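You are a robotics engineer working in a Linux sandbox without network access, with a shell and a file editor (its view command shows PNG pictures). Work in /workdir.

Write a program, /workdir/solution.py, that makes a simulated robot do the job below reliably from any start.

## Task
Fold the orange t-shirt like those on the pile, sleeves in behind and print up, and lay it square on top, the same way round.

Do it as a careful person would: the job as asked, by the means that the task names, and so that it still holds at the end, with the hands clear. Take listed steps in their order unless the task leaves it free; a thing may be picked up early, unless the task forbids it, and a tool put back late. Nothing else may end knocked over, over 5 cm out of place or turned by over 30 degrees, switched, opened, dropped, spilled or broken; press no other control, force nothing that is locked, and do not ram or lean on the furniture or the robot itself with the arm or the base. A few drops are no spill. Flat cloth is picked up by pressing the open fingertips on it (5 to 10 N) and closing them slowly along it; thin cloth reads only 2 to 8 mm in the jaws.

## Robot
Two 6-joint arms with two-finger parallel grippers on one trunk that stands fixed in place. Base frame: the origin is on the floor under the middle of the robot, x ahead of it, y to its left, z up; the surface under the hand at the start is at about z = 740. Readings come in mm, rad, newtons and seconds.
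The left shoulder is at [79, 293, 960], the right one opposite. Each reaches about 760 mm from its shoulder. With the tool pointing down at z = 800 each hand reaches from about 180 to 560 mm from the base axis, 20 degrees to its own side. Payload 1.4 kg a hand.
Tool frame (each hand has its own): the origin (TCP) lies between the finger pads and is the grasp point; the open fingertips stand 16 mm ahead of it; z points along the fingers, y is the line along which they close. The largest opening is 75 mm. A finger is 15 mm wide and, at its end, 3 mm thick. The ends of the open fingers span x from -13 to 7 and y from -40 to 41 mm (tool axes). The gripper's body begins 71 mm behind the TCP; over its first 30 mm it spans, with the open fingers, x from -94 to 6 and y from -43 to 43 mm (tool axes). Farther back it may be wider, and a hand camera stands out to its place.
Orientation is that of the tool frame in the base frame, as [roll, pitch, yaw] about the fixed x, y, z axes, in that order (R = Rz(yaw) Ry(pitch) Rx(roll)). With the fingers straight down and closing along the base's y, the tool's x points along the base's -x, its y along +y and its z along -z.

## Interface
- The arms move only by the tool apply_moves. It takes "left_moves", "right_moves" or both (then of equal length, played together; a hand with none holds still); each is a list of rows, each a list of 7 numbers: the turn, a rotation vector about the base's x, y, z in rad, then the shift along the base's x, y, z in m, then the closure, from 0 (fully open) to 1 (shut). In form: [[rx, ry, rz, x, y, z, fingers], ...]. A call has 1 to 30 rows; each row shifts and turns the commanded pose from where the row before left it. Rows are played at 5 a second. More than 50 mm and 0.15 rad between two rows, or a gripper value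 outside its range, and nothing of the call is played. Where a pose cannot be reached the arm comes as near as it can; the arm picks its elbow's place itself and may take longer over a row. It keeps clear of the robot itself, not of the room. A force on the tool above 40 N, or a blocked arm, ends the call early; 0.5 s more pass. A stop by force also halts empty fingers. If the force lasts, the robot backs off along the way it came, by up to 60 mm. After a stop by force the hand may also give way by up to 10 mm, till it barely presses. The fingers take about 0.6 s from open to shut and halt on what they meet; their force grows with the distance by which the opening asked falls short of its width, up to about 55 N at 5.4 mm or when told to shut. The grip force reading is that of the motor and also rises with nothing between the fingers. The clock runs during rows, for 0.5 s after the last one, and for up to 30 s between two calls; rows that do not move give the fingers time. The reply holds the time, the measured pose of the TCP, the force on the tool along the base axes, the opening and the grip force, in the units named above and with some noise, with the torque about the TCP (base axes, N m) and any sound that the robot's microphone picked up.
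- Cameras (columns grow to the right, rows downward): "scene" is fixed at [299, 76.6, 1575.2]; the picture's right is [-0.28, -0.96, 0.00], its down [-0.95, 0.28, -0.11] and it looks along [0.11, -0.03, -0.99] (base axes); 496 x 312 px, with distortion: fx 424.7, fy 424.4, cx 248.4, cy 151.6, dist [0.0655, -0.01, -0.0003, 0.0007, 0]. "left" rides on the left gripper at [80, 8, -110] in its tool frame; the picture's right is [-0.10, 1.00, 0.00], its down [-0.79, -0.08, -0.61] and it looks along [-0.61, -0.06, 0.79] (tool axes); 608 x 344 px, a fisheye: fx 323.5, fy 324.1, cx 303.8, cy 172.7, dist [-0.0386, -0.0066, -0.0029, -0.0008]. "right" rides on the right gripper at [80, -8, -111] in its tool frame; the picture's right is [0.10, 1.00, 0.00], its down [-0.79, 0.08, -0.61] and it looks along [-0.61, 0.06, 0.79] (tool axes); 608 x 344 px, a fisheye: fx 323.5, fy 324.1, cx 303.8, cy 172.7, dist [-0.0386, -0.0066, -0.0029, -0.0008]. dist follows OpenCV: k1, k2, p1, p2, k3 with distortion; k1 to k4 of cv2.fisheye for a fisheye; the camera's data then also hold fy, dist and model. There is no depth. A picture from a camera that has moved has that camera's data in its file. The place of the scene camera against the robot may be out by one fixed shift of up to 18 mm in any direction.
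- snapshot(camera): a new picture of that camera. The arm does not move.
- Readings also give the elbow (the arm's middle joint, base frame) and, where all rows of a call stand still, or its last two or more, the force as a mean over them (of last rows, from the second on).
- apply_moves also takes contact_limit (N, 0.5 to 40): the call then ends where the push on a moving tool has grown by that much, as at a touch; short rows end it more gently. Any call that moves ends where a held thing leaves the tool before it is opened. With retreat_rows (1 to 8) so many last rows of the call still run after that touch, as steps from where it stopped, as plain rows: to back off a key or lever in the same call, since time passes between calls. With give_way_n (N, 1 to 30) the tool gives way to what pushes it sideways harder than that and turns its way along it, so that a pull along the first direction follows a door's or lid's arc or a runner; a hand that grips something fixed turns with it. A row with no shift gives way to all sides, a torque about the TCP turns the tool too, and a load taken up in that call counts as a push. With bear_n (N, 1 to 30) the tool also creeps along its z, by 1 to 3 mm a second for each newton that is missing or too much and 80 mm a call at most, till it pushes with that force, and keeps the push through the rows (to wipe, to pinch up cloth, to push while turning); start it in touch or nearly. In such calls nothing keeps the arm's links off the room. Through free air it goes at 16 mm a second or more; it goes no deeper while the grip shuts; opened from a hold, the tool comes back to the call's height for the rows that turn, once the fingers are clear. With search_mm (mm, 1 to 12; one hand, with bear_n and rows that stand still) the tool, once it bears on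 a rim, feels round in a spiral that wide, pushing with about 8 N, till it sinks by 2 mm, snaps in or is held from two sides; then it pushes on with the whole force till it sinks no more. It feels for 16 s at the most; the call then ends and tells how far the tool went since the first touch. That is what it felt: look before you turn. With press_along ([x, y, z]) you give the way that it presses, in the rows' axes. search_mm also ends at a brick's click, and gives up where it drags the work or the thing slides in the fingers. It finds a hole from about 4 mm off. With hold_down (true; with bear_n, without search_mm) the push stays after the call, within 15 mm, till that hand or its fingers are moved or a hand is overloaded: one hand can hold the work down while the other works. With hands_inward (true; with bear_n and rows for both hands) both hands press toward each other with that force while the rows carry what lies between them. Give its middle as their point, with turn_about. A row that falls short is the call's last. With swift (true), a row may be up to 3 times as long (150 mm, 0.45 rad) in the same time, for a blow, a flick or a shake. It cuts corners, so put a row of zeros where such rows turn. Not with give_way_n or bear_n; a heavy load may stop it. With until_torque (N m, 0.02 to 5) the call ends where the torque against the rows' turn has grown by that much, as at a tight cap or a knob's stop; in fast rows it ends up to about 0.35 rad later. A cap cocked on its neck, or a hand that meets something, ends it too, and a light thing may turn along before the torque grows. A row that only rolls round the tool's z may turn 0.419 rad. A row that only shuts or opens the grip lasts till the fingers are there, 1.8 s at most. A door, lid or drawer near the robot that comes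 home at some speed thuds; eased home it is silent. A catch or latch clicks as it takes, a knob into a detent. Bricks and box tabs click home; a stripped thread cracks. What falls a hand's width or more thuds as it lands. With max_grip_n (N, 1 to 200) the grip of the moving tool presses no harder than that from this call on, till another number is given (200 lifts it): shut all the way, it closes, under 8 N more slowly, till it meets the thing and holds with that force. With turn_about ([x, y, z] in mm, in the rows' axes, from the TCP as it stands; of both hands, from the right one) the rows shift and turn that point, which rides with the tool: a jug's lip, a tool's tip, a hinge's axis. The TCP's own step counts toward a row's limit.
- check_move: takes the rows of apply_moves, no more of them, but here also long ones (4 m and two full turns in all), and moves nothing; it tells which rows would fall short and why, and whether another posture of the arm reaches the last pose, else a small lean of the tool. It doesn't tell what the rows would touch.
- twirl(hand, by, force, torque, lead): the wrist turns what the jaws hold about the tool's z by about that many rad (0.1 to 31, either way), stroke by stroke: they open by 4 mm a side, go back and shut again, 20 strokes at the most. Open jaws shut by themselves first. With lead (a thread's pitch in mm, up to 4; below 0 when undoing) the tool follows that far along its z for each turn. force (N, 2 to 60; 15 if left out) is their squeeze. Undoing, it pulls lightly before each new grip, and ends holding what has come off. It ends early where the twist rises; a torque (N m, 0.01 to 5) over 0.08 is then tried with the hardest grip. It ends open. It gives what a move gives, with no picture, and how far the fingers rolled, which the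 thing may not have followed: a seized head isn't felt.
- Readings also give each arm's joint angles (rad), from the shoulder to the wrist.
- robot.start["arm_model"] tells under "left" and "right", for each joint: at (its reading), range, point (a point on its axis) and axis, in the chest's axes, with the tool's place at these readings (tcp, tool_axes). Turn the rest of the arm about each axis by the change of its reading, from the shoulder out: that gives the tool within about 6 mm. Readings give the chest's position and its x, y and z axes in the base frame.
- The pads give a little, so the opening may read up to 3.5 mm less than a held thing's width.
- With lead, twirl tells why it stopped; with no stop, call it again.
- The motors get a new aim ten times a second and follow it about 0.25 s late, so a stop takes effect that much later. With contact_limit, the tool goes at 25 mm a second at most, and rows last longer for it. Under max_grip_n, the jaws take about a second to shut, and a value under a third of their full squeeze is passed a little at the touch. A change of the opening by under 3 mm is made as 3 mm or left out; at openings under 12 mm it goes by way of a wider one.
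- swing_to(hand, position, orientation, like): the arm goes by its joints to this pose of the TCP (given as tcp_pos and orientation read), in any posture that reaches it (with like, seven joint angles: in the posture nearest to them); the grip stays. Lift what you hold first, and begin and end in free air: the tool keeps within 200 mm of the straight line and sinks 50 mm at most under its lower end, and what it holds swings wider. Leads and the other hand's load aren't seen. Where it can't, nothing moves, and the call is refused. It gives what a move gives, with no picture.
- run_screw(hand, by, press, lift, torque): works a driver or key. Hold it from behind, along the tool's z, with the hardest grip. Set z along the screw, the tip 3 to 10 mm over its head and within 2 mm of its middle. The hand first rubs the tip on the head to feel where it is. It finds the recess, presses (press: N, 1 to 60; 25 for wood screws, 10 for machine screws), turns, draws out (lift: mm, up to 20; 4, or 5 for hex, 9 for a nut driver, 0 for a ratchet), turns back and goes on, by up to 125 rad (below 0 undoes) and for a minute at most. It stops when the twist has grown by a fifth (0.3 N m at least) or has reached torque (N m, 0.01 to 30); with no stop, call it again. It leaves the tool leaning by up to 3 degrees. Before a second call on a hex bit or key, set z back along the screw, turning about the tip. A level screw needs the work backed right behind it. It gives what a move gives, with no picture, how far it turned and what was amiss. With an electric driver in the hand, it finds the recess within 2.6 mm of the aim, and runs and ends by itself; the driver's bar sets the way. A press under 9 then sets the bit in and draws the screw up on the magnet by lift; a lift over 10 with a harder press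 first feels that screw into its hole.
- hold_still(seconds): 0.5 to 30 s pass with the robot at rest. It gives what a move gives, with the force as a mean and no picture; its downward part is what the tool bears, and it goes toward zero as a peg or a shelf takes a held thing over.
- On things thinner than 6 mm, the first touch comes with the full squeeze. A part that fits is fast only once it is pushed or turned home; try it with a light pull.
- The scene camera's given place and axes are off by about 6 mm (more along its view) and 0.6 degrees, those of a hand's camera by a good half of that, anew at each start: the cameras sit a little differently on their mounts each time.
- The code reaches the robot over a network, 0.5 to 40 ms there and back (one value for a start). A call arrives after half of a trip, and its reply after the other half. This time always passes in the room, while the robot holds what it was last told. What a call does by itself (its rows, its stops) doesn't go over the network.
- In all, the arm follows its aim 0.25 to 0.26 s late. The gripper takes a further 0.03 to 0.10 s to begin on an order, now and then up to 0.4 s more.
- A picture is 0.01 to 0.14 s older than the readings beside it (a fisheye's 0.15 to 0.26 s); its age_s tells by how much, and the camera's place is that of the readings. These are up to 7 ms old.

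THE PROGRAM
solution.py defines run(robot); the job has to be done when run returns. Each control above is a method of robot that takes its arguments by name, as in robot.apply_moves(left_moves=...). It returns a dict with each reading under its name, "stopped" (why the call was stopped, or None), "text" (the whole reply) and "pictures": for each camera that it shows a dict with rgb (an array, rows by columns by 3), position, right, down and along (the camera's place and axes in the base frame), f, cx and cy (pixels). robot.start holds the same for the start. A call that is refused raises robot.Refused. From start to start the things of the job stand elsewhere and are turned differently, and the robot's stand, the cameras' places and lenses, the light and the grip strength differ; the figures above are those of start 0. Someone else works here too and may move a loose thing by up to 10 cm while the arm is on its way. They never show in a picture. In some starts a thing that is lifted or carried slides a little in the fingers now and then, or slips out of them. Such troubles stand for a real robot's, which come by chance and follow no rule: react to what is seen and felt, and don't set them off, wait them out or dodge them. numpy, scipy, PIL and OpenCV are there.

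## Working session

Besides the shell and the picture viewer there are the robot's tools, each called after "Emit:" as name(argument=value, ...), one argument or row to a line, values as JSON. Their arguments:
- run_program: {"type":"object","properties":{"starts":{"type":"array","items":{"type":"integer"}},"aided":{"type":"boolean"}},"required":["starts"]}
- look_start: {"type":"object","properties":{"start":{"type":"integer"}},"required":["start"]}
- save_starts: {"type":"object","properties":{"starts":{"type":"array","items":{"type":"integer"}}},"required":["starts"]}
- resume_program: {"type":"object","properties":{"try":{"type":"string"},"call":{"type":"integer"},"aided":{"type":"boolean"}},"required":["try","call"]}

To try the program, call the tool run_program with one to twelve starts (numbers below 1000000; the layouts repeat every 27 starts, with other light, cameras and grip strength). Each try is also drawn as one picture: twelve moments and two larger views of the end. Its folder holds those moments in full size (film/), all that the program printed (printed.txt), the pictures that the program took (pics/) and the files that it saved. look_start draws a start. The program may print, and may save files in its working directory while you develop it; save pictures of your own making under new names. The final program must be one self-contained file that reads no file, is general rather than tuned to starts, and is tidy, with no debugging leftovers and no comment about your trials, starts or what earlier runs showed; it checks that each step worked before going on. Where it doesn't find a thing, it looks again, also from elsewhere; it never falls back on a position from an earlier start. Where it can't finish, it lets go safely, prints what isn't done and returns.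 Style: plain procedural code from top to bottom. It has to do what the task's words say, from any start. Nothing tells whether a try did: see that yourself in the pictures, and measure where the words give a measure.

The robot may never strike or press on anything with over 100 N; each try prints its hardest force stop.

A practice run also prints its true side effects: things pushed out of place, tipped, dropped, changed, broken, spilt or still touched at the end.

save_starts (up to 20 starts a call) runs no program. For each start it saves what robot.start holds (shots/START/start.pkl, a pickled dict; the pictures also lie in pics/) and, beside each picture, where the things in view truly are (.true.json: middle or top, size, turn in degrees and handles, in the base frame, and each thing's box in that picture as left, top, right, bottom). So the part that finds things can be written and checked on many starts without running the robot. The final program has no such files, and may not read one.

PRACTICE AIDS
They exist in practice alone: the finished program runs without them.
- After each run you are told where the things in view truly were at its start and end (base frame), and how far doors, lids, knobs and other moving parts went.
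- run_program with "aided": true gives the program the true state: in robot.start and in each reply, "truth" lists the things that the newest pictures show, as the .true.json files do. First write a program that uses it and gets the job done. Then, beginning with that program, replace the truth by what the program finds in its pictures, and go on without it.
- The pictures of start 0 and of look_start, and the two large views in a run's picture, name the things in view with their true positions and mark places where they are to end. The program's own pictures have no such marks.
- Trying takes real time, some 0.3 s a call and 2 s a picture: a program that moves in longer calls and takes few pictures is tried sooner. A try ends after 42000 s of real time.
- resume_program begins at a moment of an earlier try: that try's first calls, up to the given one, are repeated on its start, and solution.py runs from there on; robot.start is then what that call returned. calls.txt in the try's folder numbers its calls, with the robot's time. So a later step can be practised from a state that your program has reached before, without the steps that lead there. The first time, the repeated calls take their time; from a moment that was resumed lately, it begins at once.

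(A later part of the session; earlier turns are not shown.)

```bash
cd /workdir/dev; sed -n 1,420p main.py
```

```text
# ---------------------------------------------------------------- finding the shirt and the pile


def survey():
    """Find the open shirt and, from its outline in several views, the errors of the arms and cameras."""
    state['error'] = {name: np.zeros(len(spread)) for name, spread in SPREAD.items()}
    views = [look(hand) for hand in SIDE]
    park()
    views.append(look('scene'))
    shirt = match_outline(views, SHIRT, np.array([260., 0, 0]), FLAT, reach=400, spin=180)
    shirt = fit_outline(views[-1:], SHIRT, shirt, FLAT, ['scene'], (30, 15, 8))[0]
    log('coarse', shirt)  #DEV
    for along, across, z, yaw in (60, 210, 900, 15), (230, 180, 890, -80), (300, 280, 815, 0), (50, 190, 815, 75):
        goals = {}
        for hand, side in SIDE.items():
            tip = place(shirt, along, side * across, z)
            tip[0] = max(tip[0], 290)
            goals[hand] = (*reaching(hand, tip, tool(free_yaw(hand, tip, shirt[2] + side * yaw, 100))), 75)
        go(goals, step=44)
        rest()
        views += [look(hand) for hand in SIDE]
    state['shirt'], share = fit_outline(views, SHIRT, shirt, FLAT, list(SPREAD), (60, 30, 15, 8))
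    log('survey', state['shirt'], share, state['error'])  #DEV
    park()
    if share < .8:
        raise Trouble('the views of the shirt do not agree')


def find_pile():
    """Find the pile's top shirt; its frame has the origin in the middle of the fold edge."""
    stations = [place(state['pile'], 100, 0, PILE_TOP)] if 'pile' in state else []
    stations += [np.array([x, y * side, PILE_TOP]) for x, y in ((400, 430), (300, 380), (300, 560), (540, 450))
                 for side in (-1, 1)]
    extra, yaw = (20, state['pile'][2]) if state.get('laid') else (0, None)
    for station in stations:
        hand = HAND[np.sign(station[1])]
        pile, fits = find_print(look_at(hand, station, 0), station + UP * extra, 240, yaw), []
        while pile is not None and len(fits) < 3:
            middle = place(pile, 100, 0, PILE_TOP + extra)
            view = look_at(hand, middle, pile[2])
            pile = find_print(view, middle, yaw=yaw)
            if pile is not None:
                pile, share = fit_outline([view], FOLDED, pile, PILE + [0, extra])
                log('pile', pile, share)  #DEV
                fits.append((share, pile))
                if share > .9 or extra:
                    break
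        park([hand])
        share, pile = max(fits, key=lambda fit: fit[0], default=(0, None))
        if share > .5 - extra / 60:
            state['pile'] = pile
            return
    raise Trouble('the pile was not found')


# ---------------------------------------------------------------- folding

def sticking_out(view, shirt, side):
    """The (along, across) of the edge points on one side of the shirt that lie well beyond its fold line."""
    points = seen_edges([view], shirt, STRIP)[0] * [1, side]
    limit = np.interp(points[:, 0], [-20, 0, 220, 247, 341, 453, 473], [0, 185, 185, 225, 280, 100, 0])
    return points[(points[:, 1] > SIDE_FOLD + 35) & (points[:, 1] < limit)]


def fold_side(side):
    """Turn one side of the shirt, with its sleeve, in over the back."""
    hand, done = HAND[side], state['folded']
    scene = look('scene')
    outline = np.clip(SHIRT, [0, -WIDTH / 2 if -1 in done else -np.inf], [np.inf, WIDTH / 2 if 1 in done else np.inf])
    shirt = match_outline([scene], outline, state['shirt'], FLAT)
    shirt = state['shirt'] = fit_outline([scene], SHIRT, shirt, FLAT)[0]
    log('refit', shirt)  #DEV
    along, across = state.get(('flap', side), (324, 248))
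    inward = shirt[2] - 90 * side
    grasp = place(shirt, along, side * across), [inward + 180], tool(shirt[2], 5, inward)
    start = scoop({hand: grasp}, FLAT, 20, scene)[1][hand]
    along, across = within(shirt, start)
    end = place(shirt, along, 2 * side * SIDE_FOLD - across, start[2] + 24 + 5 * len(done))
    way = [(tip, tool(shirt[2])) for tip in arc(start + UP * 24, end, start[2] + 65)]
    try:
        lay_down({hand: way}, heading(inward), 45, shirt[2])
    except Trouble as trouble:
        print('While folding a side:', trouble)
        let_go()
    park([hand])
    scene = look('scene')
    plan_picture('step%d' % (len(done) + 1), [scene]); log(truth())  #DEV
    points = sticking_out(scene, shirt, side)
    if len(points) > 10:
        along = np.clip(points[points[:, 1].argmax(), 0], 30, 324)
        state['flap', side] = along, points[np.argsort(abs(points[:, 0] - along))[:6], 1].max()
        raise Trouble('a side of the shirt still sticks out')
    done.append(side)


def find_corner(views, guess, forward, side, levels):
    """A near corner of cloth that stretches away along the bearing forward, and its two edges' outward bearings."""
    corner, edges = guess, [forward + 180 * side, forward + 90 * side]
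    for edge, other in edges, edges[::-1]:
        corner = corner + heading(edge) * (edge_offset(views, corner - 28 * heading(other), edge, levels) or 0)
    return corner, edges


def turning(path, first, last):
    """The points of a path, each with tool axes that turn evenly from first to last."""
    spin = Rotation.from_matrix(last @ first.T).as_rotvec()
    return [(tip, cv2.Rodrigues(spin * (k + 1) / len(path))[0] @ first) for k, tip in enumerate(path)]


def fold_half():
    """Take the hem by both corners, draw the shirt within reach and lay the hem up to the collar."""
    views = look_over(state['shirt'], 220)
    plan_picture('strip', views)  #DEV
    strip = match_outline(views, box(440, WIDTH), state['shirt'], STRIP)
    strip, length, width = measure(views, strip, 440, WIDTH, STRIP)
    state['shirt'] = strip
    keep('sides', frame=strip)  #DEV
    if length < 380:
        raise Trouble('the shirt does not lie flat')
    grasps = {}
    for hand, side in SIDE.items():
        corner, edges = find_corner(views, place(strip, 0, side * width / 2), strip[2], side, STRIP)
        yaw = free_yaw(hand, corner, strip[2] + 45 * side)
        grasps[hand] = corner, edges, lean(tool(yaw, 6, yaw - 90 * side), 24, yaw + 180)
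    corners, tips = scoop(grasps, STRIP, 28, views[-1])

    forward = heading(strip[2])
    hem = within(strip, list(corners.values()))[:, 0].mean()
    (left_along, left_across), (right_along, right_across) = within(strip, [tips['left'], tips['right']])
    pull = max(0, (min(tip[0] for tip in tips.values()) - 235) / forward[0])
    drawn = max(0, pull - 14)       # the cloth stretches out before its far end follows
    reach = 2 * hem + HEM_FOLD - (left_along + right_along) / 2 - drawn
    log('hem', hem, left_along, left_across, right_along, right_across, 'pull', pull)  #DEV
    starts, ways = {}, {}
    for hand, side in SIDE.items():
        start, axes = starts[hand] = tips[hand] - pull * forward + UP * 14, pose(hand)[1]
        end = place(strip, reach, side * (left_across - right_across) / 2, tips[hand][2] + 34)
        yaw = free_yaw(hand, end, strip[2] + 80 * side)
        end += (.9 * (abs(yaw - strip[2]) - 74) + 7 * side) * forward       # skewed fingers stroke the hem farther
        ways[hand] = turning(arc(start, end, tips[hand][2] + 130, 14), axes, tool(yaw, 22, strip[2] - 90 * side))
    carry({hand: [start] for hand, start in starts.items()})
    state['shirt'] = np.r_[place(strip, hem - pull, 0)[:2], strip[2]]
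    try:
        lay_down(ways, forward, 38)
    except Trouble:
        put_back(starts, -forward)
        raise
    park()
    state['shirt'] = np.r_[place(state['shirt'], 215, 0)[:2], strip[2]]


# ---------------------------------------------------------------- laying the shirt on the pile

def find_packet():
    """Measure the folded shirt. Gives its length, its width and the views of it."""
    views = look_over(state['shirt'], LENGTH / 2)
    plan_picture('packet' if abs(wrapped(state['shirt'][2])) < 45 else 'turned' if abs(wrapped(state['shirt'][2])) > 150 else 'halfway', views, corner=place(state['shirt'], 115, 0)[:2] - 200, shape=(400, 400), z=752); log(truth())  #DEV
    packet = match_outline(views, box(LENGTH, WIDTH), state['shirt'], PACKET)
    packet, length, width = measure(views, packet, LENGTH, WIDTH, PACKET)
    keep('half' if abs(wrapped(packet[2])) < 45 else 'turned' if abs(wrapped(packet[2])) > 150 else 'halfway', frame=packet, pile=state['pile'], home=state.get('home'), length=length, width=width)  #DEV
    if abs(length - LENGTH) > 2 * TOLERANCE or abs(width - WIDTH) > 2 * TOLERANCE:
        raise Trouble('the folded shirt is not the right size')
    state['shirt'] = packet
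    return length, width, views


def turn_round():
    """Turn the packet till its fold edge is the far one, and slide it away from the pile's side of the table."""
    side = -int(np.sign(state['pile'][1]))
    for _ in range(6):
        length = find_packet()[0]
        packet = state['shirt']
        middle = place(packet, length / 2, 0, PACKET[1])
        spot, spin = np.array([606., 238. * side, PACKET[1]]), wrapped(180 + 9 * side - packet[2])
        log('TURN', (spot - middle).round(), round(spin))  #DEV
        if np.linalg.norm(spot - middle) < 28 and abs(spin) < 12:
            return
        if abs(spin) > 105:     # more than one roll of the wrist: the first half ends near the arm, where it turns freely
            spot[:2], spin = (470, 170 * side), spin / 2
        slide(HAND[side], middle, spot, 1.1 * spin)
        state['shirt'] = np.r_[(spot - length / 2 * heading(packet[2] + spin))[:2], packet[2] + spin]
    raise Trouble('the folded shirt could not be turned round')


def push_pile(goal, tolerance):
    """Push the pile sideways along a gentle curve till its middle and yaw are those of the goal."""
    hand = HAND[np.sign(state['home'][1])]
    for _ in range(4):
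        pile = state['pile']
        (along, across), yaw = within(goal, place(pile, LENGTH / 2, 0)), wrapped(pile[2] - goal[2])
        log('PILE error', round(along), round(across), round(yaw, 1))  #DEV
        if abs(across) < tolerance:
            return
        arc_end = along + across * np.tan(np.radians(yaw) / 2)
        leeway = across ** 2 / 2000
        start, end = np.array([along, across]), np.array([arc_end - np.clip(arc_end, -leeway, leeway), 0])
        third = np.sign(across) * np.linalg.norm(end - start) / 3
        curve = BPoly(np.array([[start], [start - third * heading(yaw + 90)[:2]], [end + [0, third]], [end]]), [0, 1])
        frames = []
        for share in np.linspace(0, 1, 3 + int(abs(third) / 8)):
            yaw = goal[2] + wrapped(bearing(third * curve(share, 1)) + 90)
            frames.append(np.r_[(place(goal, *curve(share)) - LENGTH / 2 * heading(yaw))[:2], yaw])
        try:
            state['pile'] = shove(hand, np.array(frames), np.sign(across))
        except Trouble as trouble:
            print('While pushing the pile:', trouble)
            log('TROUBLE', trouble)  #DEV
            let_go()
        find_pile()
    raise Trouble('the pile does not slide as it should')


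def fetch_pile():
    """Push the pile in along an arc till it lies beside the packet, where both hands reach over it."""
    if 'home' not in state:
        find_pile()
        state['home'] = np.r_[place(state['pile'], LENGTH / 2, 0)[:2], state['pile'][2]]
    home, side, goals = state['home'], np.sign(state['home'][1]), []
    clear = max(-5, 25 + side * place(state['shirt'], LENGTH + 125, -side * (WIDTH / 2 + 63))[1])    # room for a gripper
    for yaw in -side * np.arange(-31, 36, 2):
        y = side * (LENGTH / 2 * abs(heading(yaw)[1]) + WIDTH / 2 * heading(yaw)[0] + clear)
        x = home[0] - (y - home[1]) * np.tan(np.radians(yaw + home[2]) / 2)
        sharpness = np.radians(abs(yaw - home[2])) / max(abs(y - home[1]), 50)
        goals.append((max(2 * (405 - x), x - 405) + 2e4 * sharpness + .5 * side * yaw, x, y, yaw))
    log('fetch', clear, home, np.array(min(goals)))  #DEV
    push_pile(np.array(min(goals)[1:]), 25)


def laying_ways(frame, pinches, level, lead):
    """The hands' ways that lift the packet till it hangs, carry it over a frame and lay it out there, fold edge first.

    The pinches tell where each hand holds it, as (along from the fold edge, across)."""
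    ways, back = {}, -60 * heading(bearing(pose('left')[0] - pose('right')[0]) - 90)
    for hand, (along, across) in pinches.items():
        tip, axes = pose(hand)
        inward = frame[2] - 90 * SIDE[hand]
        upright, hanging = tool(inward, 26, inward), place(frame, lead, across, level + along + 44)
        lifted = np.r_[(tip + back)[:2], hanging[2]]
        ways[hand] = turning(np.linspace(tip, lifted, 13)[1:], axes, upright)
        ways[hand] += [(point, upright) for point in np.linspace(lifted, hanging, 13)[1:]]
        ways[hand] += [(place(frame, at, across, level + height), upright) for at, height in
                       ((lead, along + 16), (along / 2 - 12, along / 2 + 25), (along - 35, 34),
                        (along - 24, 28), (along - 12, 28), (along, 28))]
    return ways


def lay_on_pile():
    """Lift the packet by both corners of its open end till it hangs, and lay it out on the pile with the print up.

    It is first laid out on the bare table and not let go, where its edges show how it sits in the fingers."""
    length, width, views = find_packet()
    packet, pile = state['shirt'], state['pile']
    away = wrapped(packet[2] + 180)
    grasps = {}
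    for hand, side in SIDE.items():
        corner, edges = find_corner(views, place(packet, length - 12, -side * width / 2), away, side, PACKET)
        grasps[hand] = corner, edges, lying(hand, corner, away)
    corners, tips = clasp(grasps, away, views[-1])

    starts = {hand: (tips[hand] + UP * 14, pose(hand)[1]) for hand in SIDE}
    trial = np.r_[(sum(tips.values()) / 2 - 250 * heading(away))[:2], away]
    pinches = {hand: (172 - .7 * ((tips[hand] - corners[hand]) @ heading(away) - 60), within(trial, tips[hand])[1])
               for hand in SIDE}
    log('pinch', trial, {h: np.round(p) for h, p in pinches.items()})  #DEV
    try:
        ways = laying_ways(trial, pinches, TABLE, -42)
        for hand, way in ways.items():
            way.append((way[-1][0] + 25 * heading(away), way[-1][1]))
        for part in slice(4), slice(4, 12), slice(12, 24), slice(24, -3), slice(-3, None):
            carry({hand: way[part] for hand, way in ways.items()})
            if part.stop in (4, 24): rest(); shot(*SIDE)  #DEV
        rest()
        scene = look('scene')
        plan_picture('trial', [scene], corner=place(trial, 130, 0)[:2] - 200, shape=(400, 400), z=752); log('TRIAL', truth()); shot(*SIDE)  #DEV
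        seen, _, _ = measure([scene], np.r_[place(trial, 50, 0)[:2], away], length, width, PACKET)
        for hand in SIDE:
            (tip, axes), nominal = pose(hand), np.array(pinches[hand])
            wrap = 14 + 20 * axes[:, 2] @ heading(away)       # cloth taken up by the bend round the fingertips
            pinches[hand] = nominal + np.clip(within(seen, tip) + [wrap, 0] - nominal, -30, 30)
            log('wrap', round(wrap))  #DEV
            log('pinch', hand, nominal.round(), pose(hand)[0].round(), within(seen, pose(hand)[0]).round())  #DEV
        keep('trial', frame=seen, pile=pile, home=state['home'], pinches=pinches)  #DEV
        ways = laying_ways(pile, pinches, PILE_TOP, 3)
        for part in slice(12), slice(12, 24):
            carry({hand: way[part] for hand, way in ways.items()})
    except Trouble:
        put_back(starts, -heading(away))
        raise
    rest()
    shot('left', 'right', 'scene'); log(truth()); log('TOP', truth('folded orange t-shirt'))  #DEV
    keep('hang', frame=packet, pile=pile, home=state['home'], ways=ways)  #DEV
    lay_down({hand: way[24:] for hand, way in ways.items()}, heading(pile[2]) + .3 * UP, 45)
    state['laid'] = True


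def smooth_out():
    """Stroke the shirt on the pile toward its collar with both hands, which flattens the ridge left by the fingers."""
    pile = state['pile']

    def hands_at(along, across, height):
        return {hand: (*reaching(hand, place(pile, along, side * across, PILE_TOP + height),
                                 tool(pile[2] - 90 * side, 26, pile[2] - 90 * side)), 20) for hand, side in SIDE.items()}

    go(hands_at(160, 80, 120), step=44)
    rest(); shot('scene'); log(truth())  #DEV
    for height in 20, 16:
        go(hands_at(145, 52, 75), step=20)
        go(hands_at(145, 52, 32), step=12)
        go(hands_at(145, 52, height), step=8)
        go(hands_at(180, 58, height), step=8)
        shot(*SIDE)  #DEV
        go(hands_at(168, 56, 85), step=20)
    park()
    final(pile, 'laid')  #DEV


def return_pile():
    """Push the pile back to where it stood."""
    push_pile(state['home'], 25)
    final(state['pile'])  #DEV


def check_pile():
    """Make sure that the shirt on top shows its print in the middle and keeps to the pile's edges."""
    pile = state['pile']
    middle = place(pile, 100, 0, PILE_TOP + 20)
    view = look_at(HAND[np.sign(pile[1])], middle, pile[2])
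    park()
    top = find_print(view, middle, yaw=pile[2])
    log('CHECK print', None if top is None else within(pile, top))  #DEV
    if top is None:
        raise Trouble('its print does not show')
    if abs(within(pile, top)).max() > TOLERANCE:
        raise Trouble('it does not lie square on the pile')


def attempt(name, step):
    """Try a step up to three times; tell whether it worked."""
    for _ in range(3):
        try:
            log('STEP', name)  #DEV
            step()
            return True
        except (Trouble, state['robot'].Refused) as trouble:
            print(f'Trouble in {name}: {trouble}')
            log('TROUBLE', trouble)  #DEV
            let_go()
    return False


def run(robot):
    state.update(robot=robot, reading=robot.start, folded=[], tints={camera: [] for camera in SPREAD},
                 opening={hand: robot.start[hand + '_opening'] for hand in SIDE})
    variants(robot)  #DEV
    steps = [('finding the shirt', survey), ('finding the pile', find_pile),
             ('folding in the right side', lambda: fold_side(-1)), ('folding in the left side', lambda: fold_side(1)),
             ('folding the shirt in half', fold_half), ('turning the shirt round', turn_round),
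             ('drawing the pile near', fetch_pile), ('laying the shirt on the pile', lay_on_pile),
             ('smoothing the shirt', smooth_out), ('putting the pile back', return_pile),
             ('leaving the shirt square on the pile', check_pile)]
    for number, (name, step) in enumerate(steps):
        if not attempt(name, step):
            undone = [name for name, _ in steps[number:]]
            if step is not return_pile and 'putting the pile back' in undone:
                if 'home' not in state or attempt('putting the pile back', return_pile):
                    undone.remove('putting the pile back')
            print('Not done:', ', '.join(undone))
            return
    print('The shirt lies folded on the pile.')
```

```bash
cd /workdir/dev; cat devhead.py; cat devtail.py; cat rhead.py; cat t_goal.py; cat crp.py; cat smo.py; cat layq.py; ls /workdir/runs | tail -30
```

```text
import time, pickle, os, sys
import numpy as np
np.set_printoptions(precision=1, suppress=True, linewidth=200)
CENTRES={0:(529,-1),1:(456,-15),2:(508,68),3:(475,-42),4:(440,63),5:(528,-52),6:(473,43),7:(524,19),8:(449,44),9:(486,3),10:(513,11),11:(453,130),12:(496,42),13:(438,-129)}
def log(*a):
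    with open('log.txt','a') as f: print(*a,file=f)
def trace(at,part):
    r=state['reading']; state['n']+=1
    nm=[sys._getframe(k).f_code.co_name for k in (2,3,4)]; nm=[x for x in nm if x not in ('go','carry')][0]
    out=f" c{state['n']} {nm} t={r['clock']:.0f}/{time.time()-state['t0']:.0f}"
    for h in part:
        p,R=pose(h); q,Q,w=at[h]
        out+=f" |{h[0]} {np.round(p).astype(int)} e={np.round(p-q).astype(int)} re={np.degrees(Rotation.from_matrix(R@Q.T).magnitude()):.0f} tilt={np.degrees(np.arccos(min(1,-R[2,2]))):.0f} op={r[h+'_opening']}"
    log(out)
    for l in r['text'].split('\n'):
        if 'joints allow' not in l and 'so far' not in l and (':' not in l[:45] or 'reach' in l or 'stop' in l or 'sound' in l): log('   !!',l.replace('out of reach, approached as far as the arm can','OOR')[:200])
def truth(name='orange t-shirt'):
    t=[x for x in (state.get('truth') or []) if x['name']==name]
    return max(t,key=lambda x:x['centre'][2]) if t else None
def layout(robot):
    T=[x for x in robot.start['truth'] if x['name']=='orange t-shirt'][0]
    return min(CENTRES,key=lambda k:np.hypot(*(np.array(CENTRES[k])-T['centre'][:2])))
def plan_picture(name,views,corner=(130,-380),shape=(640,760),cell=1.,z=743):
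    ims=[top_view(v,corner,shape,cell,z)[::-1,::-1] for v in views]
    cv2.imwrite(name+'.png',np.hstack(ims)[...,::-1])
def keep(name,**kw):
    pickle.dump(dict(error=state['error'],opening=state['opening'],n=state['n'],**kw),open(name+'.pkl','wb'))
    log('KEEP',name,'call',state['n'])


def variants(robot):
    state.update(n=0, t0=time.time(), shots=[]); log('LAYOUT', layout(robot) if robot.start.get('truth') else -1, 0)
def watch(pile):
    p=np.array([420,330,930.]); b=bearing(place(pile,130,0)-p)
    go({'left':(p,tool(b+15,33,b),75)},step=44)
def final(pile,name='final'):
    v=look_at('right',place(pile,105,0,800),pile[2]); T=truth(); P=truth('folded orange t-shirt'); log(T)
    c=place(pile,115,0)[:2]; t=top_view(v,c-200,(400,400),1,800); t=cv2.warpAffine(t,cv2.getRotationMatrix2D((200,200),-pile[2],1),(400,400))
    cv2.rectangle(t,(200-95,200-115),(200+94,200+114),(0,255,0),1); cv2.imwrite(name+'.png',t[30:370,40:360][::-1,::-1,::-1])
    seen=pile
    if P:
        tp=np.r_[place(np.r_[P['centre'][:2],P['yaw']+90],-114.5,0)[:2],P['yaw']+90]; log('PILE now in seen frame',within(pile,tp[:2]).round(),round(tp[2]-pile[2],1),P['centre'][2]); pile=tp
    if T: log('RESULT corners',within(pile,np.array(T['corners'])).round().astype(int).tolist(),'own',within(pile,np.array(T['own_corners'])).round().astype(int).tolist(),'neck',within(pile,np.array(T['neck'])).round(),'top',T['top_z'])
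    look_at('right',place(seen,105,0,800),seen[2]-80,330)


def resume(robot, pkl):
    d = pickle.load(open(pkl, 'rb'))
    state.update(robot=robot, reading=robot.start, error=d['error'], opening={h: 75 for h in SIDE}, tints={c: [] for c in SPREAD}, n=d['n'], t0=time.time(), shirt=d['frame'], pile=d['pile'], shots=[])
    return d
def observe(target, p, hand='left', tilt=33):
    p = np.array(p, float); b = bearing(target - p)
    go({hand: (p, tool(b, tilt, b), 75)}, step=44)
def shot(*cams):
    for c in cams:
        v = look(c); state.setdefault('shots', []).append(cv2.resize(v['rgb'][:, 80:524], (310, 240), interpolation=cv2.INTER_AREA) if c == 'left' else cv2.resize(v['rgb'][:, 80:524], (310, 240), interpolation=cv2.INTER_AREA) if c == 'right' else cv2.resize(v['rgb'][10:250, 130:440], (310, 240)))
    S = state['shots'] + [np.zeros((240, 310, 3), np.uint8)] * (-len(state['shots']) % 6)
    cv2.imwrite('seq.png', np.vstack([np.hstack(S[k:k + 6]) for k in range(0, len(S), 6)])[..., ::-1])
exec(open('devhead.py').read()); exec(open('core.py').read())
state['error']={n:np.zeros(len(s)) for n,s in SPREAD.items()}
def extra(hand,fr,along,across,h):
    side=SIDE[hand]; a=tool(fr[2]-90*side,26,fr[2]-90*side); t=place(fr,along,side*across,PILE_TOP+h)
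    b=reaching(hand,t,a)[1]
    return np.degrees(Rotation.from_matrix(b@a.T).magnitude()), t
for yaw in (-30,-20,-10,0,10,20,30,38):
    s=f'yaw {yaw:3d}: '
    for x in (330,350,370,390,410,440):
        y=-(LENGTH/2*abs(heading(yaw)[1])+WIDTH/2*heading(yaw)[0]-5)
        fr=np.r_[np.array([x,y])-LENGTH/2*heading(yaw)[:2],yaw]
        s+=f' x{x} hang {extra("left",fr,3,62,215)[0]:2.0f}/{extra("right",fr,3,62,215)[0]:2.0f} rel {extra("left",fr,205,62,45)[0]:2.0f}/{extra("right",fr,205,62,45)[0]:2.0f} |'
    print(s)
import sys,re,numpy as np
run=sys.argv[1]
for st in sys.argv[2:]:
    X=open(f'/workdir/runs/{run}_start{st}/log.txt').read(); post=X.split('STEP laying')[1].split('\npinch')[0]
    m=np.array(re.findall(r'-?\d+\.?\d*',re.search('MEASURE.*',post)[0]),float); a=np.radians(m[2]+180); R=np.array([[np.cos(a),-np.sin(a)],[np.sin(a),np.cos(a)]])
    print(st,re.search('LAYOUT.*',X)[0],'L,W',m[3:],[x.split('held ')[1] for x in re.findall('held .*',post)][:2])
    on=False; p0={}
    for l in post.split('\n'):
        if not l.startswith(' c'):
            if 'stop' in l: print('     ',l[:100])
            continue
        nm=l.split()[1]; on=on or nm=='touch_down'
        if not on: continue
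        s=f'   {l.split()[0]:5} {nm:10}'; d={}
        for h,p,e,re_,t,op in re.findall(r'\|(\w) \[(.*?)\] e=\[(.*?)\] re=(\d+) tilt=(\d+) op=(\S+)',l):
            p=np.array(p.split(),float); e=np.array(e.split(),float); q=(p[:2]-m[:2])@R; e2=e[:2]@R
            d[h]=f' {h}: {q[0]+m[3]:4.0f} {q[1]:4.0f} z{p[2]:.0f} e {e2[0]:3.0f} {e2[1]:3.0f} t{t} o{op:5}'
        print(s+d.get('l',' '*41)+d.get('r',''))
import sys,re,ast,glob,numpy as np
run=sys.argv[1]
for st in sys.argv[2:]:
    X=open(glob.glob(f'/workdir/runs/{run}_start{st}*')[0]+'/log.txt').read()
    if 'KEEP hang' not in X: continue
    post=X.split('KEEP hang')[-1].split('STEP putting')[0]
    t=[ast.literal_eval(l[4:]) for l in post.split('\n') if l.startswith('TOP')][0]
    a=np.radians(t['yaw']+90); R=np.array([[np.cos(a),-np.sin(a)],[np.sin(a),np.cos(a)]]); w=lambda p:((np.array(p)[...,:2]-t['centre'][:2])@R+[114,0]).round().astype(int).tolist()
    print(st,'yaw',t['yaw']+90)
    for l in post.split('\n'):
        if l.startswith('{'):
            f=ast.literal_eval(l); print('     SHIRT',sorted(w(f['corners'])),'neck',w(f['neck']),'hem',w(f['own_corners'][:2]),'top',f['top_z'])
        elif l.startswith(' c') and l.split()[1] in('lay_down','smooth_out','stroke','touch_down'):
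            s=f'   {l.split()[0]:5} {l.split()[1]:10}'
            for h,p,e,re_,tl,op in re.findall(r'\|(\w) \[(.*?)\] e=\[(.*?)\] re=(\d+) tilt=(\d+) op=(\S+)',l):
                p=np.array(p.split(),float); e=np.array(e.split(),float); q=w(p); e2=e[:2]@R
                s+=f' {h}: {q[0]:4.0f} {q[1]:4.0f} h{p[2]-782:3.0f} e {e2[0]:3.0f} {e2[1]:3.0f} {e[2]:3.0f} t{tl} o{op:5}'
            print(s)
import sys,re,ast,glob,numpy as np
np.set_printoptions(precision=0,suppress=True,linewidth=200)
run=sys.argv[1]
for st in sys.argv[2:]:
    X=open(glob.glob(f'/workdir/runs/{run}_start{st}*')[0]+'/log.txt').read()
    if 'STEP laying' not in X: continue
    pre,post=X.split('STEP laying',1); post=post.split('STEP putting')[0]
    fits=re.findall(r'\npile \[(.*?)\] ([\d.]+)',pre.split('shove')[-1]); m=np.array(max(fits,key=lambda f:float(f[1]))[0].split(),float)
    a=np.radians(m[2]); R=np.array([[np.cos(a),-np.sin(a)],[np.sin(a),np.cos(a)]]); w=lambda p:((np.array(p)[...,:2]-m[:2])@R).round().astype(int).tolist()
    tops=[ast.literal_eval(l[4:]) for l in post.split('\n') if l.startswith('TOP')]
    T=[ast.literal_eval(l) for l in post.split('\n') if l.startswith('{')]
    s=f"{st} {re.search('LAYOUT.*',X)[0][7:]} yaw {m[2]:.0f} top "+' '.join('-' if t is None else str((np.array(w(t['centre']))-[114,0]).tolist())+('' if t['centre'][2]>760 else 'B') for t in tops)
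    s+=' '+re.search(r'seen frame (\[.*?\] \S+)',post)[1]
    h=T[1]; low=min(h['corners'],key=lambda c:c[2]); s+=f" hang low {w(low)} z{low[2]:.0f}"
    f=T[-1]; c=sorted(w(f['corners'])); s+=f" | fold {c[0][0]},{c[1][0]} far {c[2][0]},{c[3][0]} neck {w(f['neck'])} hem {[x[0] for x in w(f['own_corners'][:2])]} sides {sorted(x[1] for x in c)} top {f['top_z']:.0f}"
    print(s)
    if 'TRIAL' in post:
        t=ast.literal_eval(re.search(r'TRIAL (.*)',post)[1]); mm=np.array(re.findall(r'-?\d+\.?\d*',re.findall('MEASURE.*',post)[-1]),float)
        a=np.radians(mm[2]); R2=np.array([[np.cos(a),-np.sin(a)],[np.sin(a),np.cos(a)]]); w2=lambda p:((np.array(p)[...,:2]-mm[:2])@R2).round().astype(int).tolist()
        if t: print('      trial',mm[3:],sorted(w2(t['corners'])),'neck',w2(t['neck']),'pinch',[re.findall(r'\[(.*?)\]',l)[-1] for l in re.findall('pinch (?:left|right).*',post)])
045_start408
045_start409
045_start411
045_start412
045_start413
045_start414
045_start415
045_start416
045_start417
045_start418
046_start405
047_start405
048_start445
048_start472
048_start499
048_start526
048_start553
048_start580
049_start432
049_start433
049_start435
049_start436
049_start438
049_start439
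049_start440
049_start441
049_start442
049_start443
049_start444
049_start607
```

```bash
cd /workdir/dev; cat dry.py; for r in 047 048 049; do grep -H -E "^fetch|PILE error" ../runs/${r}_start*/log.txt | cut -c1-200; done
```

```text
from fake import *
open('log.txt','w')
for st in map(int,sys.argv[1:]):
    R=Fake(st); R.Refused=KeyError; d=pickle.load(open(f'/workdir/runs/009_start{st}/survey.pkl','rb')); frame=d['frame']; S.log('=====',st); S.state.clear()
    pile=pickle.load(open(f'/workdir/runs/011_start{st}/half.pkl','rb'))['pile']
    S.layout=lambda r:st; S.match_outline=lambda v,o,g,*a,**k:frame if k.get('spin') else g
    S.fit_outline=lambda v,o,f,*a,**k:(f,1.); S.find_pile=lambda:S.state.setdefault('pile',pile)
    S.find_print=lambda v,near,*a,**k:S.state['pile']; S.final=lambda *a:0; S.shot=lambda *a:0; S.plan_picture=lambda *a,**k:0
    S.run(R)
../runs/049_start432/log.txt:fetch -4.184988813356483 [ 457.2 -440.1    0.4] [  12.7  408.1 -119.7   17. ]
../runs/049_start432/log.txt:PILE error -47 -321 -16.6
../runs/049_start432/log.txt:PILE error -15 -1 3.8
../runs/049_start432/log.txt:PILE error -61 316 20.4
../runs/049_start432/log.txt:PILE error -6 3 -2.4
../runs/049_start433/log.txt:fetch -5 [ 454.1 -393.5    7.8] [   0.6  407.2 -109.6   11. ]
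../runs/049_start433/log.txt:PILE error -8 -288 -3.2
../runs/049_start433/log.txt:PILE error -13 2 3.0
../runs/049_start433/log.txt:PILE error -21 289 6.3
../runs/049_start433/log.txt:PILE error -9 11 -2.6
../runs/049_start435/log.txt:fetch -5 [ 440.7 -461.   -12.2] [  29.4  409.1 -126.7   23. ]
../runs/049_start435/log.txt:PILE error -102 -320 -35.2
../runs/049_start435/log.txt:PILE error -17 -2 4.6
../runs/049_start435/log.txt:PILE error -114 309 39.8
../runs/049_start435/log.txt:PILE error 0 0 0.0
../runs/049_start436/log.txt:fetch -5 [ 334.7 -304.2  -25.2] [  24.7  416.8 -129.   -25. ]
../runs/049_start436/log.txt:PILE error 0 -193 -0.2
../runs/049_start436/log.txt:PILE error -7 -74 3.0
../runs/049_start436/log.txt:PILE error -9 -1 1.9
../runs/049_start436/log.txt:PILE error -9 192 2.1
../runs/049_start436/log.txt:PILE error 26 0 0.8
../runs/049_start438/log.txt:fetch 20.70876509446697 [ 400.3 -478.3   31.8] [  98.2  398.1 -160.7  -31. ]
../runs/049_start438/log.txt:PILE error 165 -271 62.8
../runs/049_start438/log.txt:PILE error -18 -39 12.5
../runs/049_start438/log.txt:PILE error -20 0 2.0
../runs/049_start438/log.txt:PILE error 157 289 -60.8
../runs/049_start438/log.txt:PILE error 25 63 -15.3
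../runs/049_start438/log.txt:PILE error 5 10 -5.7
../runs/049_start439/log.txt:fetch -3.4387320061622404 [ 409.2 -404.9  -10.8] [  24.   408.6 -111.2   11. ]
../runs/049_start439/log.txt:PILE error -55 -288 -21.8
../runs/049_start439/log.txt:PILE error -12 -1 3.2
../runs/049_start439/log.txt:PILE error -66 283 24.9
../runs/049_start439/log.txt:PILE error -7 -3 -2.0
../runs/049_start440/log.txt:fetch -5 [ 355. -442.   20.] [ 114.6  384.5 -135.   -31. ]
../runs/049_start440/log.txt:PILE error 133 -278 51.0
../runs/049_start440/log.txt:PILE error -5 -40 9.8
../runs/049_start440/log.txt:PILE error -10 1 1.8
../runs/049_start440/log.txt:PILE error 127 286 -49.2
../runs/049_start440/log.txt:PILE error 2 -3 1.5
../runs/049_start441/log.txt:fetch 11.717570217261454 [ 424.5 -425.9   17.4] [  40.3  402.3 -123.    -9. ]
../runs/049_start441/log.txt:PILE error 69 -296 26.4
../runs/049_start441/log.txt:PILE error -8 7 2.6
../runs/049_start441/log.txt:PILE error 65 305 -23.7
../runs/049_start441/log.txt:PILE error -18 2 -2.5
../runs/049_start442/log.txt:fetch -5 [ 440.  -452.4   -7.2] [  18.9  405.8 -121.6   19. ]
../runs/049_start442/log.txt:PILE error -75 -324 -26.2
../runs/049_start442/log.txt:PILE error -9 -3 3.4
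../runs/049_start442/log.txt:PILE error -82 317 29.6
../runs/049_start442/log.txt:PILE error -5 9 -2.5
../runs/049_start443/log.txt:fetch -5 [ 459.7 -360.8  -13.8] [  72.2  418.1 -138.1   35. ]
../runs/049_start443/log.txt:PILE error -94 -206 -48.8
../runs/049_start443/log.txt:PILE error -7 -5 3.9
../runs/049_start443/log.txt:PILE error -94 198 52.7
../runs/049_start443/log.txt:PILE error -2 4 -1.5
../runs/049_start444/log.txt:fetch -5 [ 507.2 -377.8   -6.2] [  83.   445.5 -138.1   35. ]
../runs/049_start444/log.txt:PILE error -87 -232 -41.2
../runs/049_start444/log.txt:PILE error -14 -6 4.4
../runs/049_start444/log.txt:PILE error -94 218 45.5
../runs/049_start444/log.txt:PILE error -2 -4 -0.8
../runs/049_start607/log.txt:fetch 5.861499188468713 [ 371.2 -511.     6.7] [  30.7  405.5 -129.7  -17. ]
../runs/049_start607/log.txt:PILE error 79 -375 23.7
../runs/049_start607/log.txt:PILE error -7 -24 4.0
../runs/049_start607/log.txt:PILE error 62 356 -19.7
../runs/049_start607/log.txt:PILE error -23 -2 0.8
```

```bash
cd /workdir/dev; mkdir -p old49; cp core.py grasp.py main.py devtail.py rhead.py devhead.py old49/; python3 t_goal.py; python3 layq.py 049 432 433 435 436 438 439 440 441 442 443 444 607
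```

```text
yaw -30:  x330 hang  0/ 0 rel 12/ 0 | x350 hang  0/ 0 rel 15/ 0 | x370 hang  0/ 0 rel 18/ 0 | x390 hang  0/ 0 rel 22/ 0 | x410 hang  2/ 0 rel 26/ 0 | x440 hang  5/ 0 rel 32/ 0 |
yaw -20:  x330 hang  0/ 0 rel  4/ 0 | x350 hang  0/ 0 rel  7/ 0 | x370 hang  0/ 0 rel 11/ 0 | x390 hang  0/ 0 rel 15/ 0 | x410 hang  0/ 0 rel 18/ 0 | x440 hang  0/ 0 rel 24/ 0 |
yaw -10:  x330 hang  0/ 0 rel  0/ 0 | x350 hang  0/ 0 rel  0/ 0 | x370 hang  0/ 0 rel  3/ 0 | x390 hang  0/ 0 rel  6/ 0 | x410 hang  0/ 0 rel 10/ 0 | x440 hang  0/ 0 rel 16/ 0 |
yaw   0:  x330 hang  0/ 0 rel  0/ 0 | x350 hang  0/ 0 rel  0/ 0 | x370 hang  0/ 0 rel  0/ 0 | x390 hang  0/ 0 rel  0/ 0 | x410 hang  0/ 0 rel  2/ 0 | x440 hang  0/ 0 rel  8/ 0 |
yaw  10:  x330 hang  0/ 0 rel  0/ 0 | x350 hang  0/ 0 rel  0/ 0 | x370 hang  0/ 0 rel  0/ 0 | x390 hang  0/ 0 rel  0/ 0 | x410 hang  0/ 0 rel  0/ 0 | x440 hang  0/ 0 rel  3/ 0 |
yaw  20:  x330 hang  0/ 7 rel  0/ 0 | x350 hang  0/ 6 rel  0/ 0 | x370 hang  0/ 5 rel  0/ 0 | x390 hang  0/ 5 rel  0/ 0 | x410 hang  0/ 5 rel  0/ 0 | x440 hang  0/ 6 rel  0/ 5 |
yaw  30:  x330 hang  0/14 rel  0/ 0 | x350 hang  0/12 rel  0/ 0 | x370 hang  0/12 rel  0/ 0 | x390 hang  0/12 rel  0/ 0 | x410 hang  0/12 rel  0/ 2 | x440 hang  1/12 rel  0/ 9 |
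yaw  38:  x330 hang  0/22 rel  0/ 1 | x350 hang  0/21 rel  0/ 2 | x370 hang  0/20 rel  0/ 3 | x390 hang  2/20 rel  0/ 3 | x410 hang  3/20 rel  0/ 5 | x440 hang  6/21 rel  0/11 |
432 0 0 yaw 21 top [-1, 4] [-1, 4] [-1.  6.] -0.8 hang low [-25, -90] z843 | fold 3,10 far 206,211 neck [202, -2] hem [201, 195] sides [-93, -93, 85, 96] top 818
      trial [181. 191.] [[-5, 98], [-3, -92], [146, 95], [156, -92]] neck [127, -2] pinch ['143.  70.', '142. -77.']
433 1 0 yaw 14 top [-2, 1] [-2, 1] [-2.  5.] -2.0 hang low [29, 94] z858 | fold 8,21 far 202,207 neck [213, 21] hem [205, 178] sides [-91, -87, 100, 105] top 821
      trial [227. 190.] [[-8, 106], [6, -82], [150, 108], [178, -85]] neck [146, 9] pinch ['153.  79.', '160. -46.']Traceback (most recent call last):
  File "/workdir/dev/layq.py", line 13, in <module>
    s+=' '+re.search(r'seen frame (\[.*?\] \S+)',post)[1]
           ~~~~~~~~~~~~~~~~~~~~~~~~~~~~~~~~~~~~~~~~~~~^^^
TypeError: 'NoneType' object is not subscriptable
```

```bash
cd /workdir/dev; python3 smo.py 049 436 438 440 607 441; grep -h "^fetch" ../runs/045*/log.txt
```

```text
436 yaw -24.0
   c250  lay_down   l:  113   63 h 33 e   1  -1   5 t26 o7.9   r:  131  -57 h 29 e  -8  -1   1 t25 o6.6  
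   c251  lay_down   l:  131   63 h 27 e  -5  -1  -1 t29 o7.9   r:  162  -55 h 28 e  -1  -0   0 t26 o6.6  
     SHIRT [[-6, -84], [8, 106], [143, 94], [165, -95]] neck [134, -12] hem [[134, 44], [161, -76]] top 846.0
   c254  lay_down   l:  184   63 h 41 e   4  -2  -1 t36 o28.2  r:  212  -56 h 42 e   4  -1   1 t26 o27.9 
   c255  lay_down   l:  177   66 h 95 e   1   0 -20 t37 o28.2  r:  204  -59 h105 e   1  -4 -10 t25 o27.9 
   c256  smooth_out l:  155   84 h121 e  -1  -0   1 t34 o19.8  r:  164  -73 h125 e   5   3   5 t26 o20.5 
     SHIRT [[-4, -76], [23, 111], [196, -94], [218, 84]] neck [200, -10] hem [[196, 41], [193, -77]] top 824.0
   c259  smooth_out l:  145   59 h 98 e   2   2  23 t33 o19.8  r:  143  -44 h 83 e   1   4   8 t27 o20.5 
   c260  smooth_out l:  140   57 h 26 e  -3   1  -6 t30 o19.8  r:  142  -48 h 32 e  -1   1   0 t26 o20.5 
   c261  smooth_out l:  141   57 h 23 e  -1   1   3 t30 o19.8  r:  144  -47 h 20 e   0   0   0 t26 o20.5 
   c262  smooth_out l:  175   54 h 23 e  -1  -9   3 t34 o19.8  r:  176  -57 h 16 e  -3  -3  -4 t25 o20.5 
   c265  smooth_out l:  167   63 h 66 e   2   2 -19 t34 o19.8  r:  170  -57 h 77 e   2  -5  -8 t25 o20.5 
   c266  smooth_out l:  144   64 h 74 e   1   7  -1 t32 o19.8  r:  144  -43 h 79 e   0   4   4 t27 o20.5 
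   c267  smooth_out l:  144   53 h 52 e   3  -3  20 t31 o19.8  r:  142  -44 h 41 e  -1   3   9 t27 o20.5 
   c268  smooth_out l:  142   54 h 19 e   1  -2   3 t30 o19.8  r:  142  -49 h 14 e  -2  -1  -2 t26 o20.5 
   c269  smooth_out l:  168   55 h 21 e  -9  -7   5 t34 o19.8  r:  177  -55 h 14 e  -1  -2  -2 t25 o20.5 
   c272  smooth_out l:  168   65 h 59 e   4   4 -26 t34 o19.8  r:  168  -56 h 76 e   2  -5  -9 t25 o20.5 
     SHIRT [[13, -59], [63, 121], [198, -106], [243, 73]] neck [224, -26] hem [[216, 33], [197, -87]] top 825.0
438 yaw -30.0
   c233  lay_down   l:  124   54 h 32 e  -2  -3   4 t27 o7.8   r:  137  -63 h 28 e  -4  -5   0 t25 o7.4  
   c234  lay_down   l:  147   58 h 31 e  -3   1   3 t30 o7.8   r:  164  -57 h 27 e   0   0  -1 t26 o7.4  
     SHIRT [[1, -85], [17, 104], [156, 96], [169, -89]] neck [136, 1] hem [[142, 68], [160, -73]] top 843.0
   c237  lay_down   l:  199   59 h 35 e   4   0  -6 t36 o28.2  r:  210  -56 h 42 e   0   1   0 t26 o27.8 
   c238  lay_down   l:  194   61 h106 e   4   2  -9 t39 o28.0  r:  205  -57 h107 e   0  -1  -8 t25 o27.8 
   c239  smooth_out l:  156   80 h111 e  -2  -0  -9 t33 o20.0  r:  164  -76 h125 e   4   3   5 t27 o19.8 
     SHIRT [[8, -57], [54, 127], [212, -89], [247, 83]] neck [220, 4] hem [[235, 62], [207, -77]] top 824.0
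   c242  smooth_out l:  148   52 h 93 e   4  -0  18 t32 o20.0  r:  144  -53 h 82 e  -1  -0   7 t27 o19.8 
   c243  smooth_out l:  143   52 h 38 e  -0   1   6 t30 o20.0  r:  145  -50 h 33 e  -0   2   1 t26 o19.8 
   c244  smooth_out l:  144   52 h 21 e   0   0   1 t29 o20.0  r:  144  -53 h 20 e  -1  -0   0 t26 o19.8 
   c245  smooth_out l:  166   51 h 19 e -12  -8  -1 t33 o20.2  r:  177  -59 h 17 e  -4  -1  -3 t26 o19.8 
   c248  smooth_out l:  174   61 h 67 e   8   4 -18 t34 o20.0  r:  169  -58 h 78 e   1  -2  -7 t26 o19.8 
   c249  smooth_out l:  143   56 h 73 e  -0   4  -2 t30 o20.0  r:  149  -50 h 78 e   3   2   3 t26 o19.8 
   c250  smooth_out l:  148   53 h 50 e   5   2  18 t30 o20.0  r:  148  -52 h 39 e   3   1   7 t27 o19.8 
   c251  smooth_out l:  144   50 h 20 e   0  -2   4 t29 o20.0  r:  144  -52 h 16 e   0   0   0 t26 o19.8 
   c252  smooth_out l:  173   50 h 19 e  -6  -8   3 t34 o20.0  r:  173  -57 h 13 e  -6   0  -3 t25 o19.8 
   c255  smooth_out l:  169   57 h 65 e   3   1 -20 t34 o20.0  r:  170  -60 h 77 e   2  -5  -8 t25 o19.8 
     SHIRT [[20, -58], [62, 127], [212, -95], [237, 100]] neck [233, 3] hem [[237, 62], [209, -80]] top 817.0
440 yaw -30.0
   c237  lay_down   l:  122   56 h 30 e   2  -1   2 t26 o5.9   r:  133  -70 h 27 e  -7  -6  -1 t25 o7.8  
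   c238  lay_down   l:  140   60 h 30 e  -4   2   2 t27 o5.9   r:  164  -62 h 27 e   1   0  -1 t26 o7.8  
     SHIRT [[-7, -70], [15, 113], [157, 107], [173, -88]] neck [148, -9] hem [[144, 72], [164, -79]] top 856.0
   c241  lay_down   l:  193   57 h 42 e   3  -2   1 t33 o28.5  r:  210  -62 h 42 e   2   0   0 t26 o27.8 
   c242  lay_down   l:  186   59 h105 e   2   0 -10 t35 o28.5  r:  203  -65 h107 e   1  -3  -8 t25 o27.8 
   c243  smooth_out l:  155   86 h115 e  -2  -1  -5 t31 o20.0  r:  162  -69 h126 e   3   4   6 t27 o19.6 
     SHIRT [[-2, -74], [15, 112], [200, -85], [217, 109]] neck [197, -3] hem [[209, 77], [181, -76]] top 824.0
   c246  smooth_out l:  142   61 h 91 e  -0   2  16 t29 o20.0  r:  143  -44 h 81 e   0   1   6 t27 o19.6 
   c247  smooth_out l:  142   58 h 31 e   0  -1  -1 t27 o20.0  r:  144  -44 h 32 e   0   1   0 t26 o19.6 
   c248  smooth_out l:  145   57 h 26 e   4  -1   6 t27 o20.0  r:  142  -45 h 20 e  -1  -0   0 t26 o19.6 
   c249  smooth_out l:  171   65 h 15 e  -6   0  -5 t29 o20.0  r:  175  -53 h 16 e  -3  -2  -4 t25 o19.6 
   c252  smooth_out l:  164   66 h 66 e  -1   2 -19 t30 o20.0  r:  168  -53 h 76 e   1  -4  -9 t25 o19.6 
   c253  smooth_out l:  143   60 h 81 e   1   2   6 t29 o20.0  r:  145  -42 h 81 e   2   2   6 t27 o19.6 
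   c254  smooth_out l:  144   58 h 46 e   2  -1  14 t28 o20.0  r:  143  -43 h 39 e   1   3   7 t27 o19.6 
   c255  smooth_out l:  143   58 h 17 e   0  -1   1 t27 o20.0  r:  143  -44 h 16 e  -0   1   0 t26 o19.6 
   c256  smooth_out l:  174   62 h 15 e  -3  -3  -1 t30 o20.0  r:  174  -51 h 13 e  -4  -0  -3 t26 o19.6 
   c259  smooth_out l:  165   66 h 70 e   0   4 -15 t30 o20.0  r:  169  -53 h 76 e   2  -4  -9 t25 o19.6 
     SHIRT [[3, -71], [19, 114], [202, -91], [218, 112]] neck [207, -4] hem [[216, 93], [183, -78]] top 822.0
607 yaw -14.0
   c208  lay_down   l:  131   64 h 34 e   1  -5   6 t26 o7.8   r:  125  -55 h 30 e  -4  -2   2 t26 o3.7  
   c209  lay_down   l:  143   68 h 19 e -10  -0  -9 t29 o7.8   r:  153  -52 h 27 e  -0   1  -1 t26 o3.7  
     SHIRT [[-11, 92], [6, -98], [161, 102], [173, -98]] neck [143, 12] hem [[153, 82], [168, -76]] top 829.0
   c212  lay_down   l:  207   74 h 38 e   7   4  -4 t36 o28.5  r:  199  -53 h 42 e   1  -1   0 t26 o27.9 
   c213  lay_down   l:  199   72 h110 e   6   2  -5 t39 o28.5  r:  192  -53 h106 e  -2  -0  -9 t26 o27.9 
   c214  smooth_out l:  143   79 h123 e   0  -2   3 t32 o20.5  r:  145  -77 h124 e  -1   3   4 t26 o19.8 
     SHIRT [[-13, 91], [4, -96], [186, 96], [206, -96]] neck [188, 19] hem [[177, 83], [201, -79]] top 821.0
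   c217  smooth_out l:  128   51 h 90 e   0  -1  15 t30 o20.5  r:  134  -54 h 81 e   4  -2   6 t27 o19.8 
   c218  smooth_out l:  124   53 h 28 e  -3   1  -4 t27 o20.5  r:  131  -51 h 34 e   2   0   2 t26 o19.8 
   c219  smooth_out l:  128   52 h 21 e   0   0   1 t27 o20.5  r:  130  -52 h 21 e  -0   1   1 t26 o19.8 
   c220  smooth_out l:  162   56 h 19 e  -0  -2  -1 t31 o20.5  r:  161  -55 h 15 e  -5   2  -5 t26 o19.8 
   c223  smooth_out l:  156   59 h 72 e   5   2 -13 t32 o20.5  r:  151  -58 h 75 e  -1  -2 -10 t25 o19.8 
   c224  smooth_out l:  126   51 h 75 e  -2  -0   0 t29 o20.5  r:  131  -53 h 79 e   2  -1   4 t26 o19.8 
   c225  smooth_out l:  129   50 h 52 e   0  -2  20 t29 o20.5  r:  133  -50 h 41 e   4   2   9 t27 o19.8 
   c226  smooth_out l:  127   52 h 15 e  -1  -0  -1 t27 o20.5  r:  128  -51 h 15 e  -2   0  -1 t26 o19.8 
   c227  smooth_out l:  155   55 h 14 e  -8  -4  -2 t30 o20.5  r:  162  -56 h 15 e  -2   1  -1 t26 o19.8 
   c230  smooth_out l:  152   61 h 65 e   1   4 -20 t32 o20.5  r:  152  -58 h 74 e  -0  -3 -11 t25 o19.8 
     SHIRT [[-6, 92], [6, -98], [187, 100], [203, -98]] neck [192, 18] hem [[178, 85], [201, -79]] top 815.0
441 yaw -8.0
   c205  lay_down   l:  143   73 h 31 e   2  -5   3 t25 o6.8   r:  143  -56 h 31 e  -7  -2   3 t26 o7.0  
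   c206  lay_down   l:  163   79 h 27 e  -2  -0  -1 t26 o6.8   r:  173  -53 h 28 e   0   0   0 t26 o7.0  
     SHIRT [[13, 104], [17, -87], [176, 115], [182, -89]] neck [162, 15] hem [[174, 88], [177, -54]] top 834.0
   c209  lay_down   l:  214   82 h 35 e   4   2  -7 t32 o28.3  r:  220  -51 h 42 e   2   1   1 t26 o27.8 
   c210  lay_down   l:  210   82 h110 e   5   2  -5 t36 o28.3  r:  209  -53 h104 e  -4  -2 -11 t26 o27.8 
   c211  smooth_out l:  151   84 h116 e  -3  -1  -4 t29 o20.0  r:  161  -73 h128 e   2   0   8 t26 o20.0 
     SHIRT [[12, 104], [16, -87], [219, 109], [226, -79]] neck [196, 18] hem [[213, 86], [215, -51]] top 824.0
   c214  smooth_out l:  141   59 h 89 e   1   1  14 t27 o20.0  r:  148  -47 h 83 e   5  -0   8 t27 o20.0 
   c215  smooth_out l:  143   54 h 38 e   4  -4   6 t26 o20.0  r:  143  -45 h 32 e  -1   1   0 t26 o20.0 
   c216  smooth_out l:  141   58 h 19 e   1   0  -1 t26 o20.0  r:  143  -46 h 20 e   0   0   0 t26 o20.0 
   c217  smooth_out l:  169   63 h 15 e  -7  -1  -5 t27 o20.0  r:  170  -51 h 15 e  -9  -0  -5 t26 o19.8 
   c220  smooth_out l:  162   67 h 66 e  -1   5 -19 t28 o20.0  r:  169  -51 h 76 e   3  -2  -9 t26 o20.0 
   c221  smooth_out l:  146   56 h 80 e   5  -1   5 t27 o20.0  r:  146  -46 h 80 e   3  -1   5 t26 o20.0 
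   c222  smooth_out l:  140   55 h 47 e   0  -2  15 t27 o20.0  r:  145  -46 h 41 e   2   0   9 t26 o20.0 
   c223  smooth_out l:  140   57 h 18 e   0   0   2 t26 o20.0  r:  143  -46 h 16 e   0   0   0 t26 o20.0 
   c224  smooth_out l:  171   63 h 13 e  -4  -3  -3 t27 o20.0  r:  168  -49 h 13 e  -9   3  -3 t26 o19.8 
   c227  smooth_out l:  162   67 h 66 e  -1   5 -19 t28 o20.0  r:  169  -51 h 74 e   2  -2 -11 t26 o20.0 
     SHIRT [[17, 95], [33, -93], [222, 114], [237, -83]] neck [220, 24] hem [[217, 90], [226, -53]] top 817.0
fetch -5 [ 448.4 -437.2    0.2] [   9.   405.5 -115.9   15. ]
fetch -5 [ 442.8 -393.7    7.3] [  -1.9  406.2 -102.7    7. ]
fetch -5 [ 444.9 -461.5  -12. ] [  28.3  407.  -129.    25. ]
fetch -5 [ 327.9 -298.4  -25.3] [  15.6  407.4 -129.   -25. ]
fetch -5 [ 402.8 -475.2   31.8] [  89.1  400.4 -135.   -31. ]
fetch -5 [ 415.6 -406.8  -10.8] [  23.7  404.9 -115.9   15. ]
fetch -5 [ 344.  -439.9   19.4] [ 133.5  374.9 -135.   -31. ]
fetch 18.289231785635195 [ 427.2 -424.6   17.3] [  36.5  405.9 -129.5   -9. ]
fetch -5 [ 445.  -452.8   -7.2] [  19.7  405.2 -124.3   21. ]
fetch -5 [ 460.8 -360.6  -13.7] [  72.8  419.  -138.1   35. ]
fetch -5 [ 504.  -377.9   -5.9] [  78.9  441.9 -138.1   35. ]
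fetch -5 [ 374.  -515.     8.4] [  33.4  403.7 -118.8  -17. ]
```

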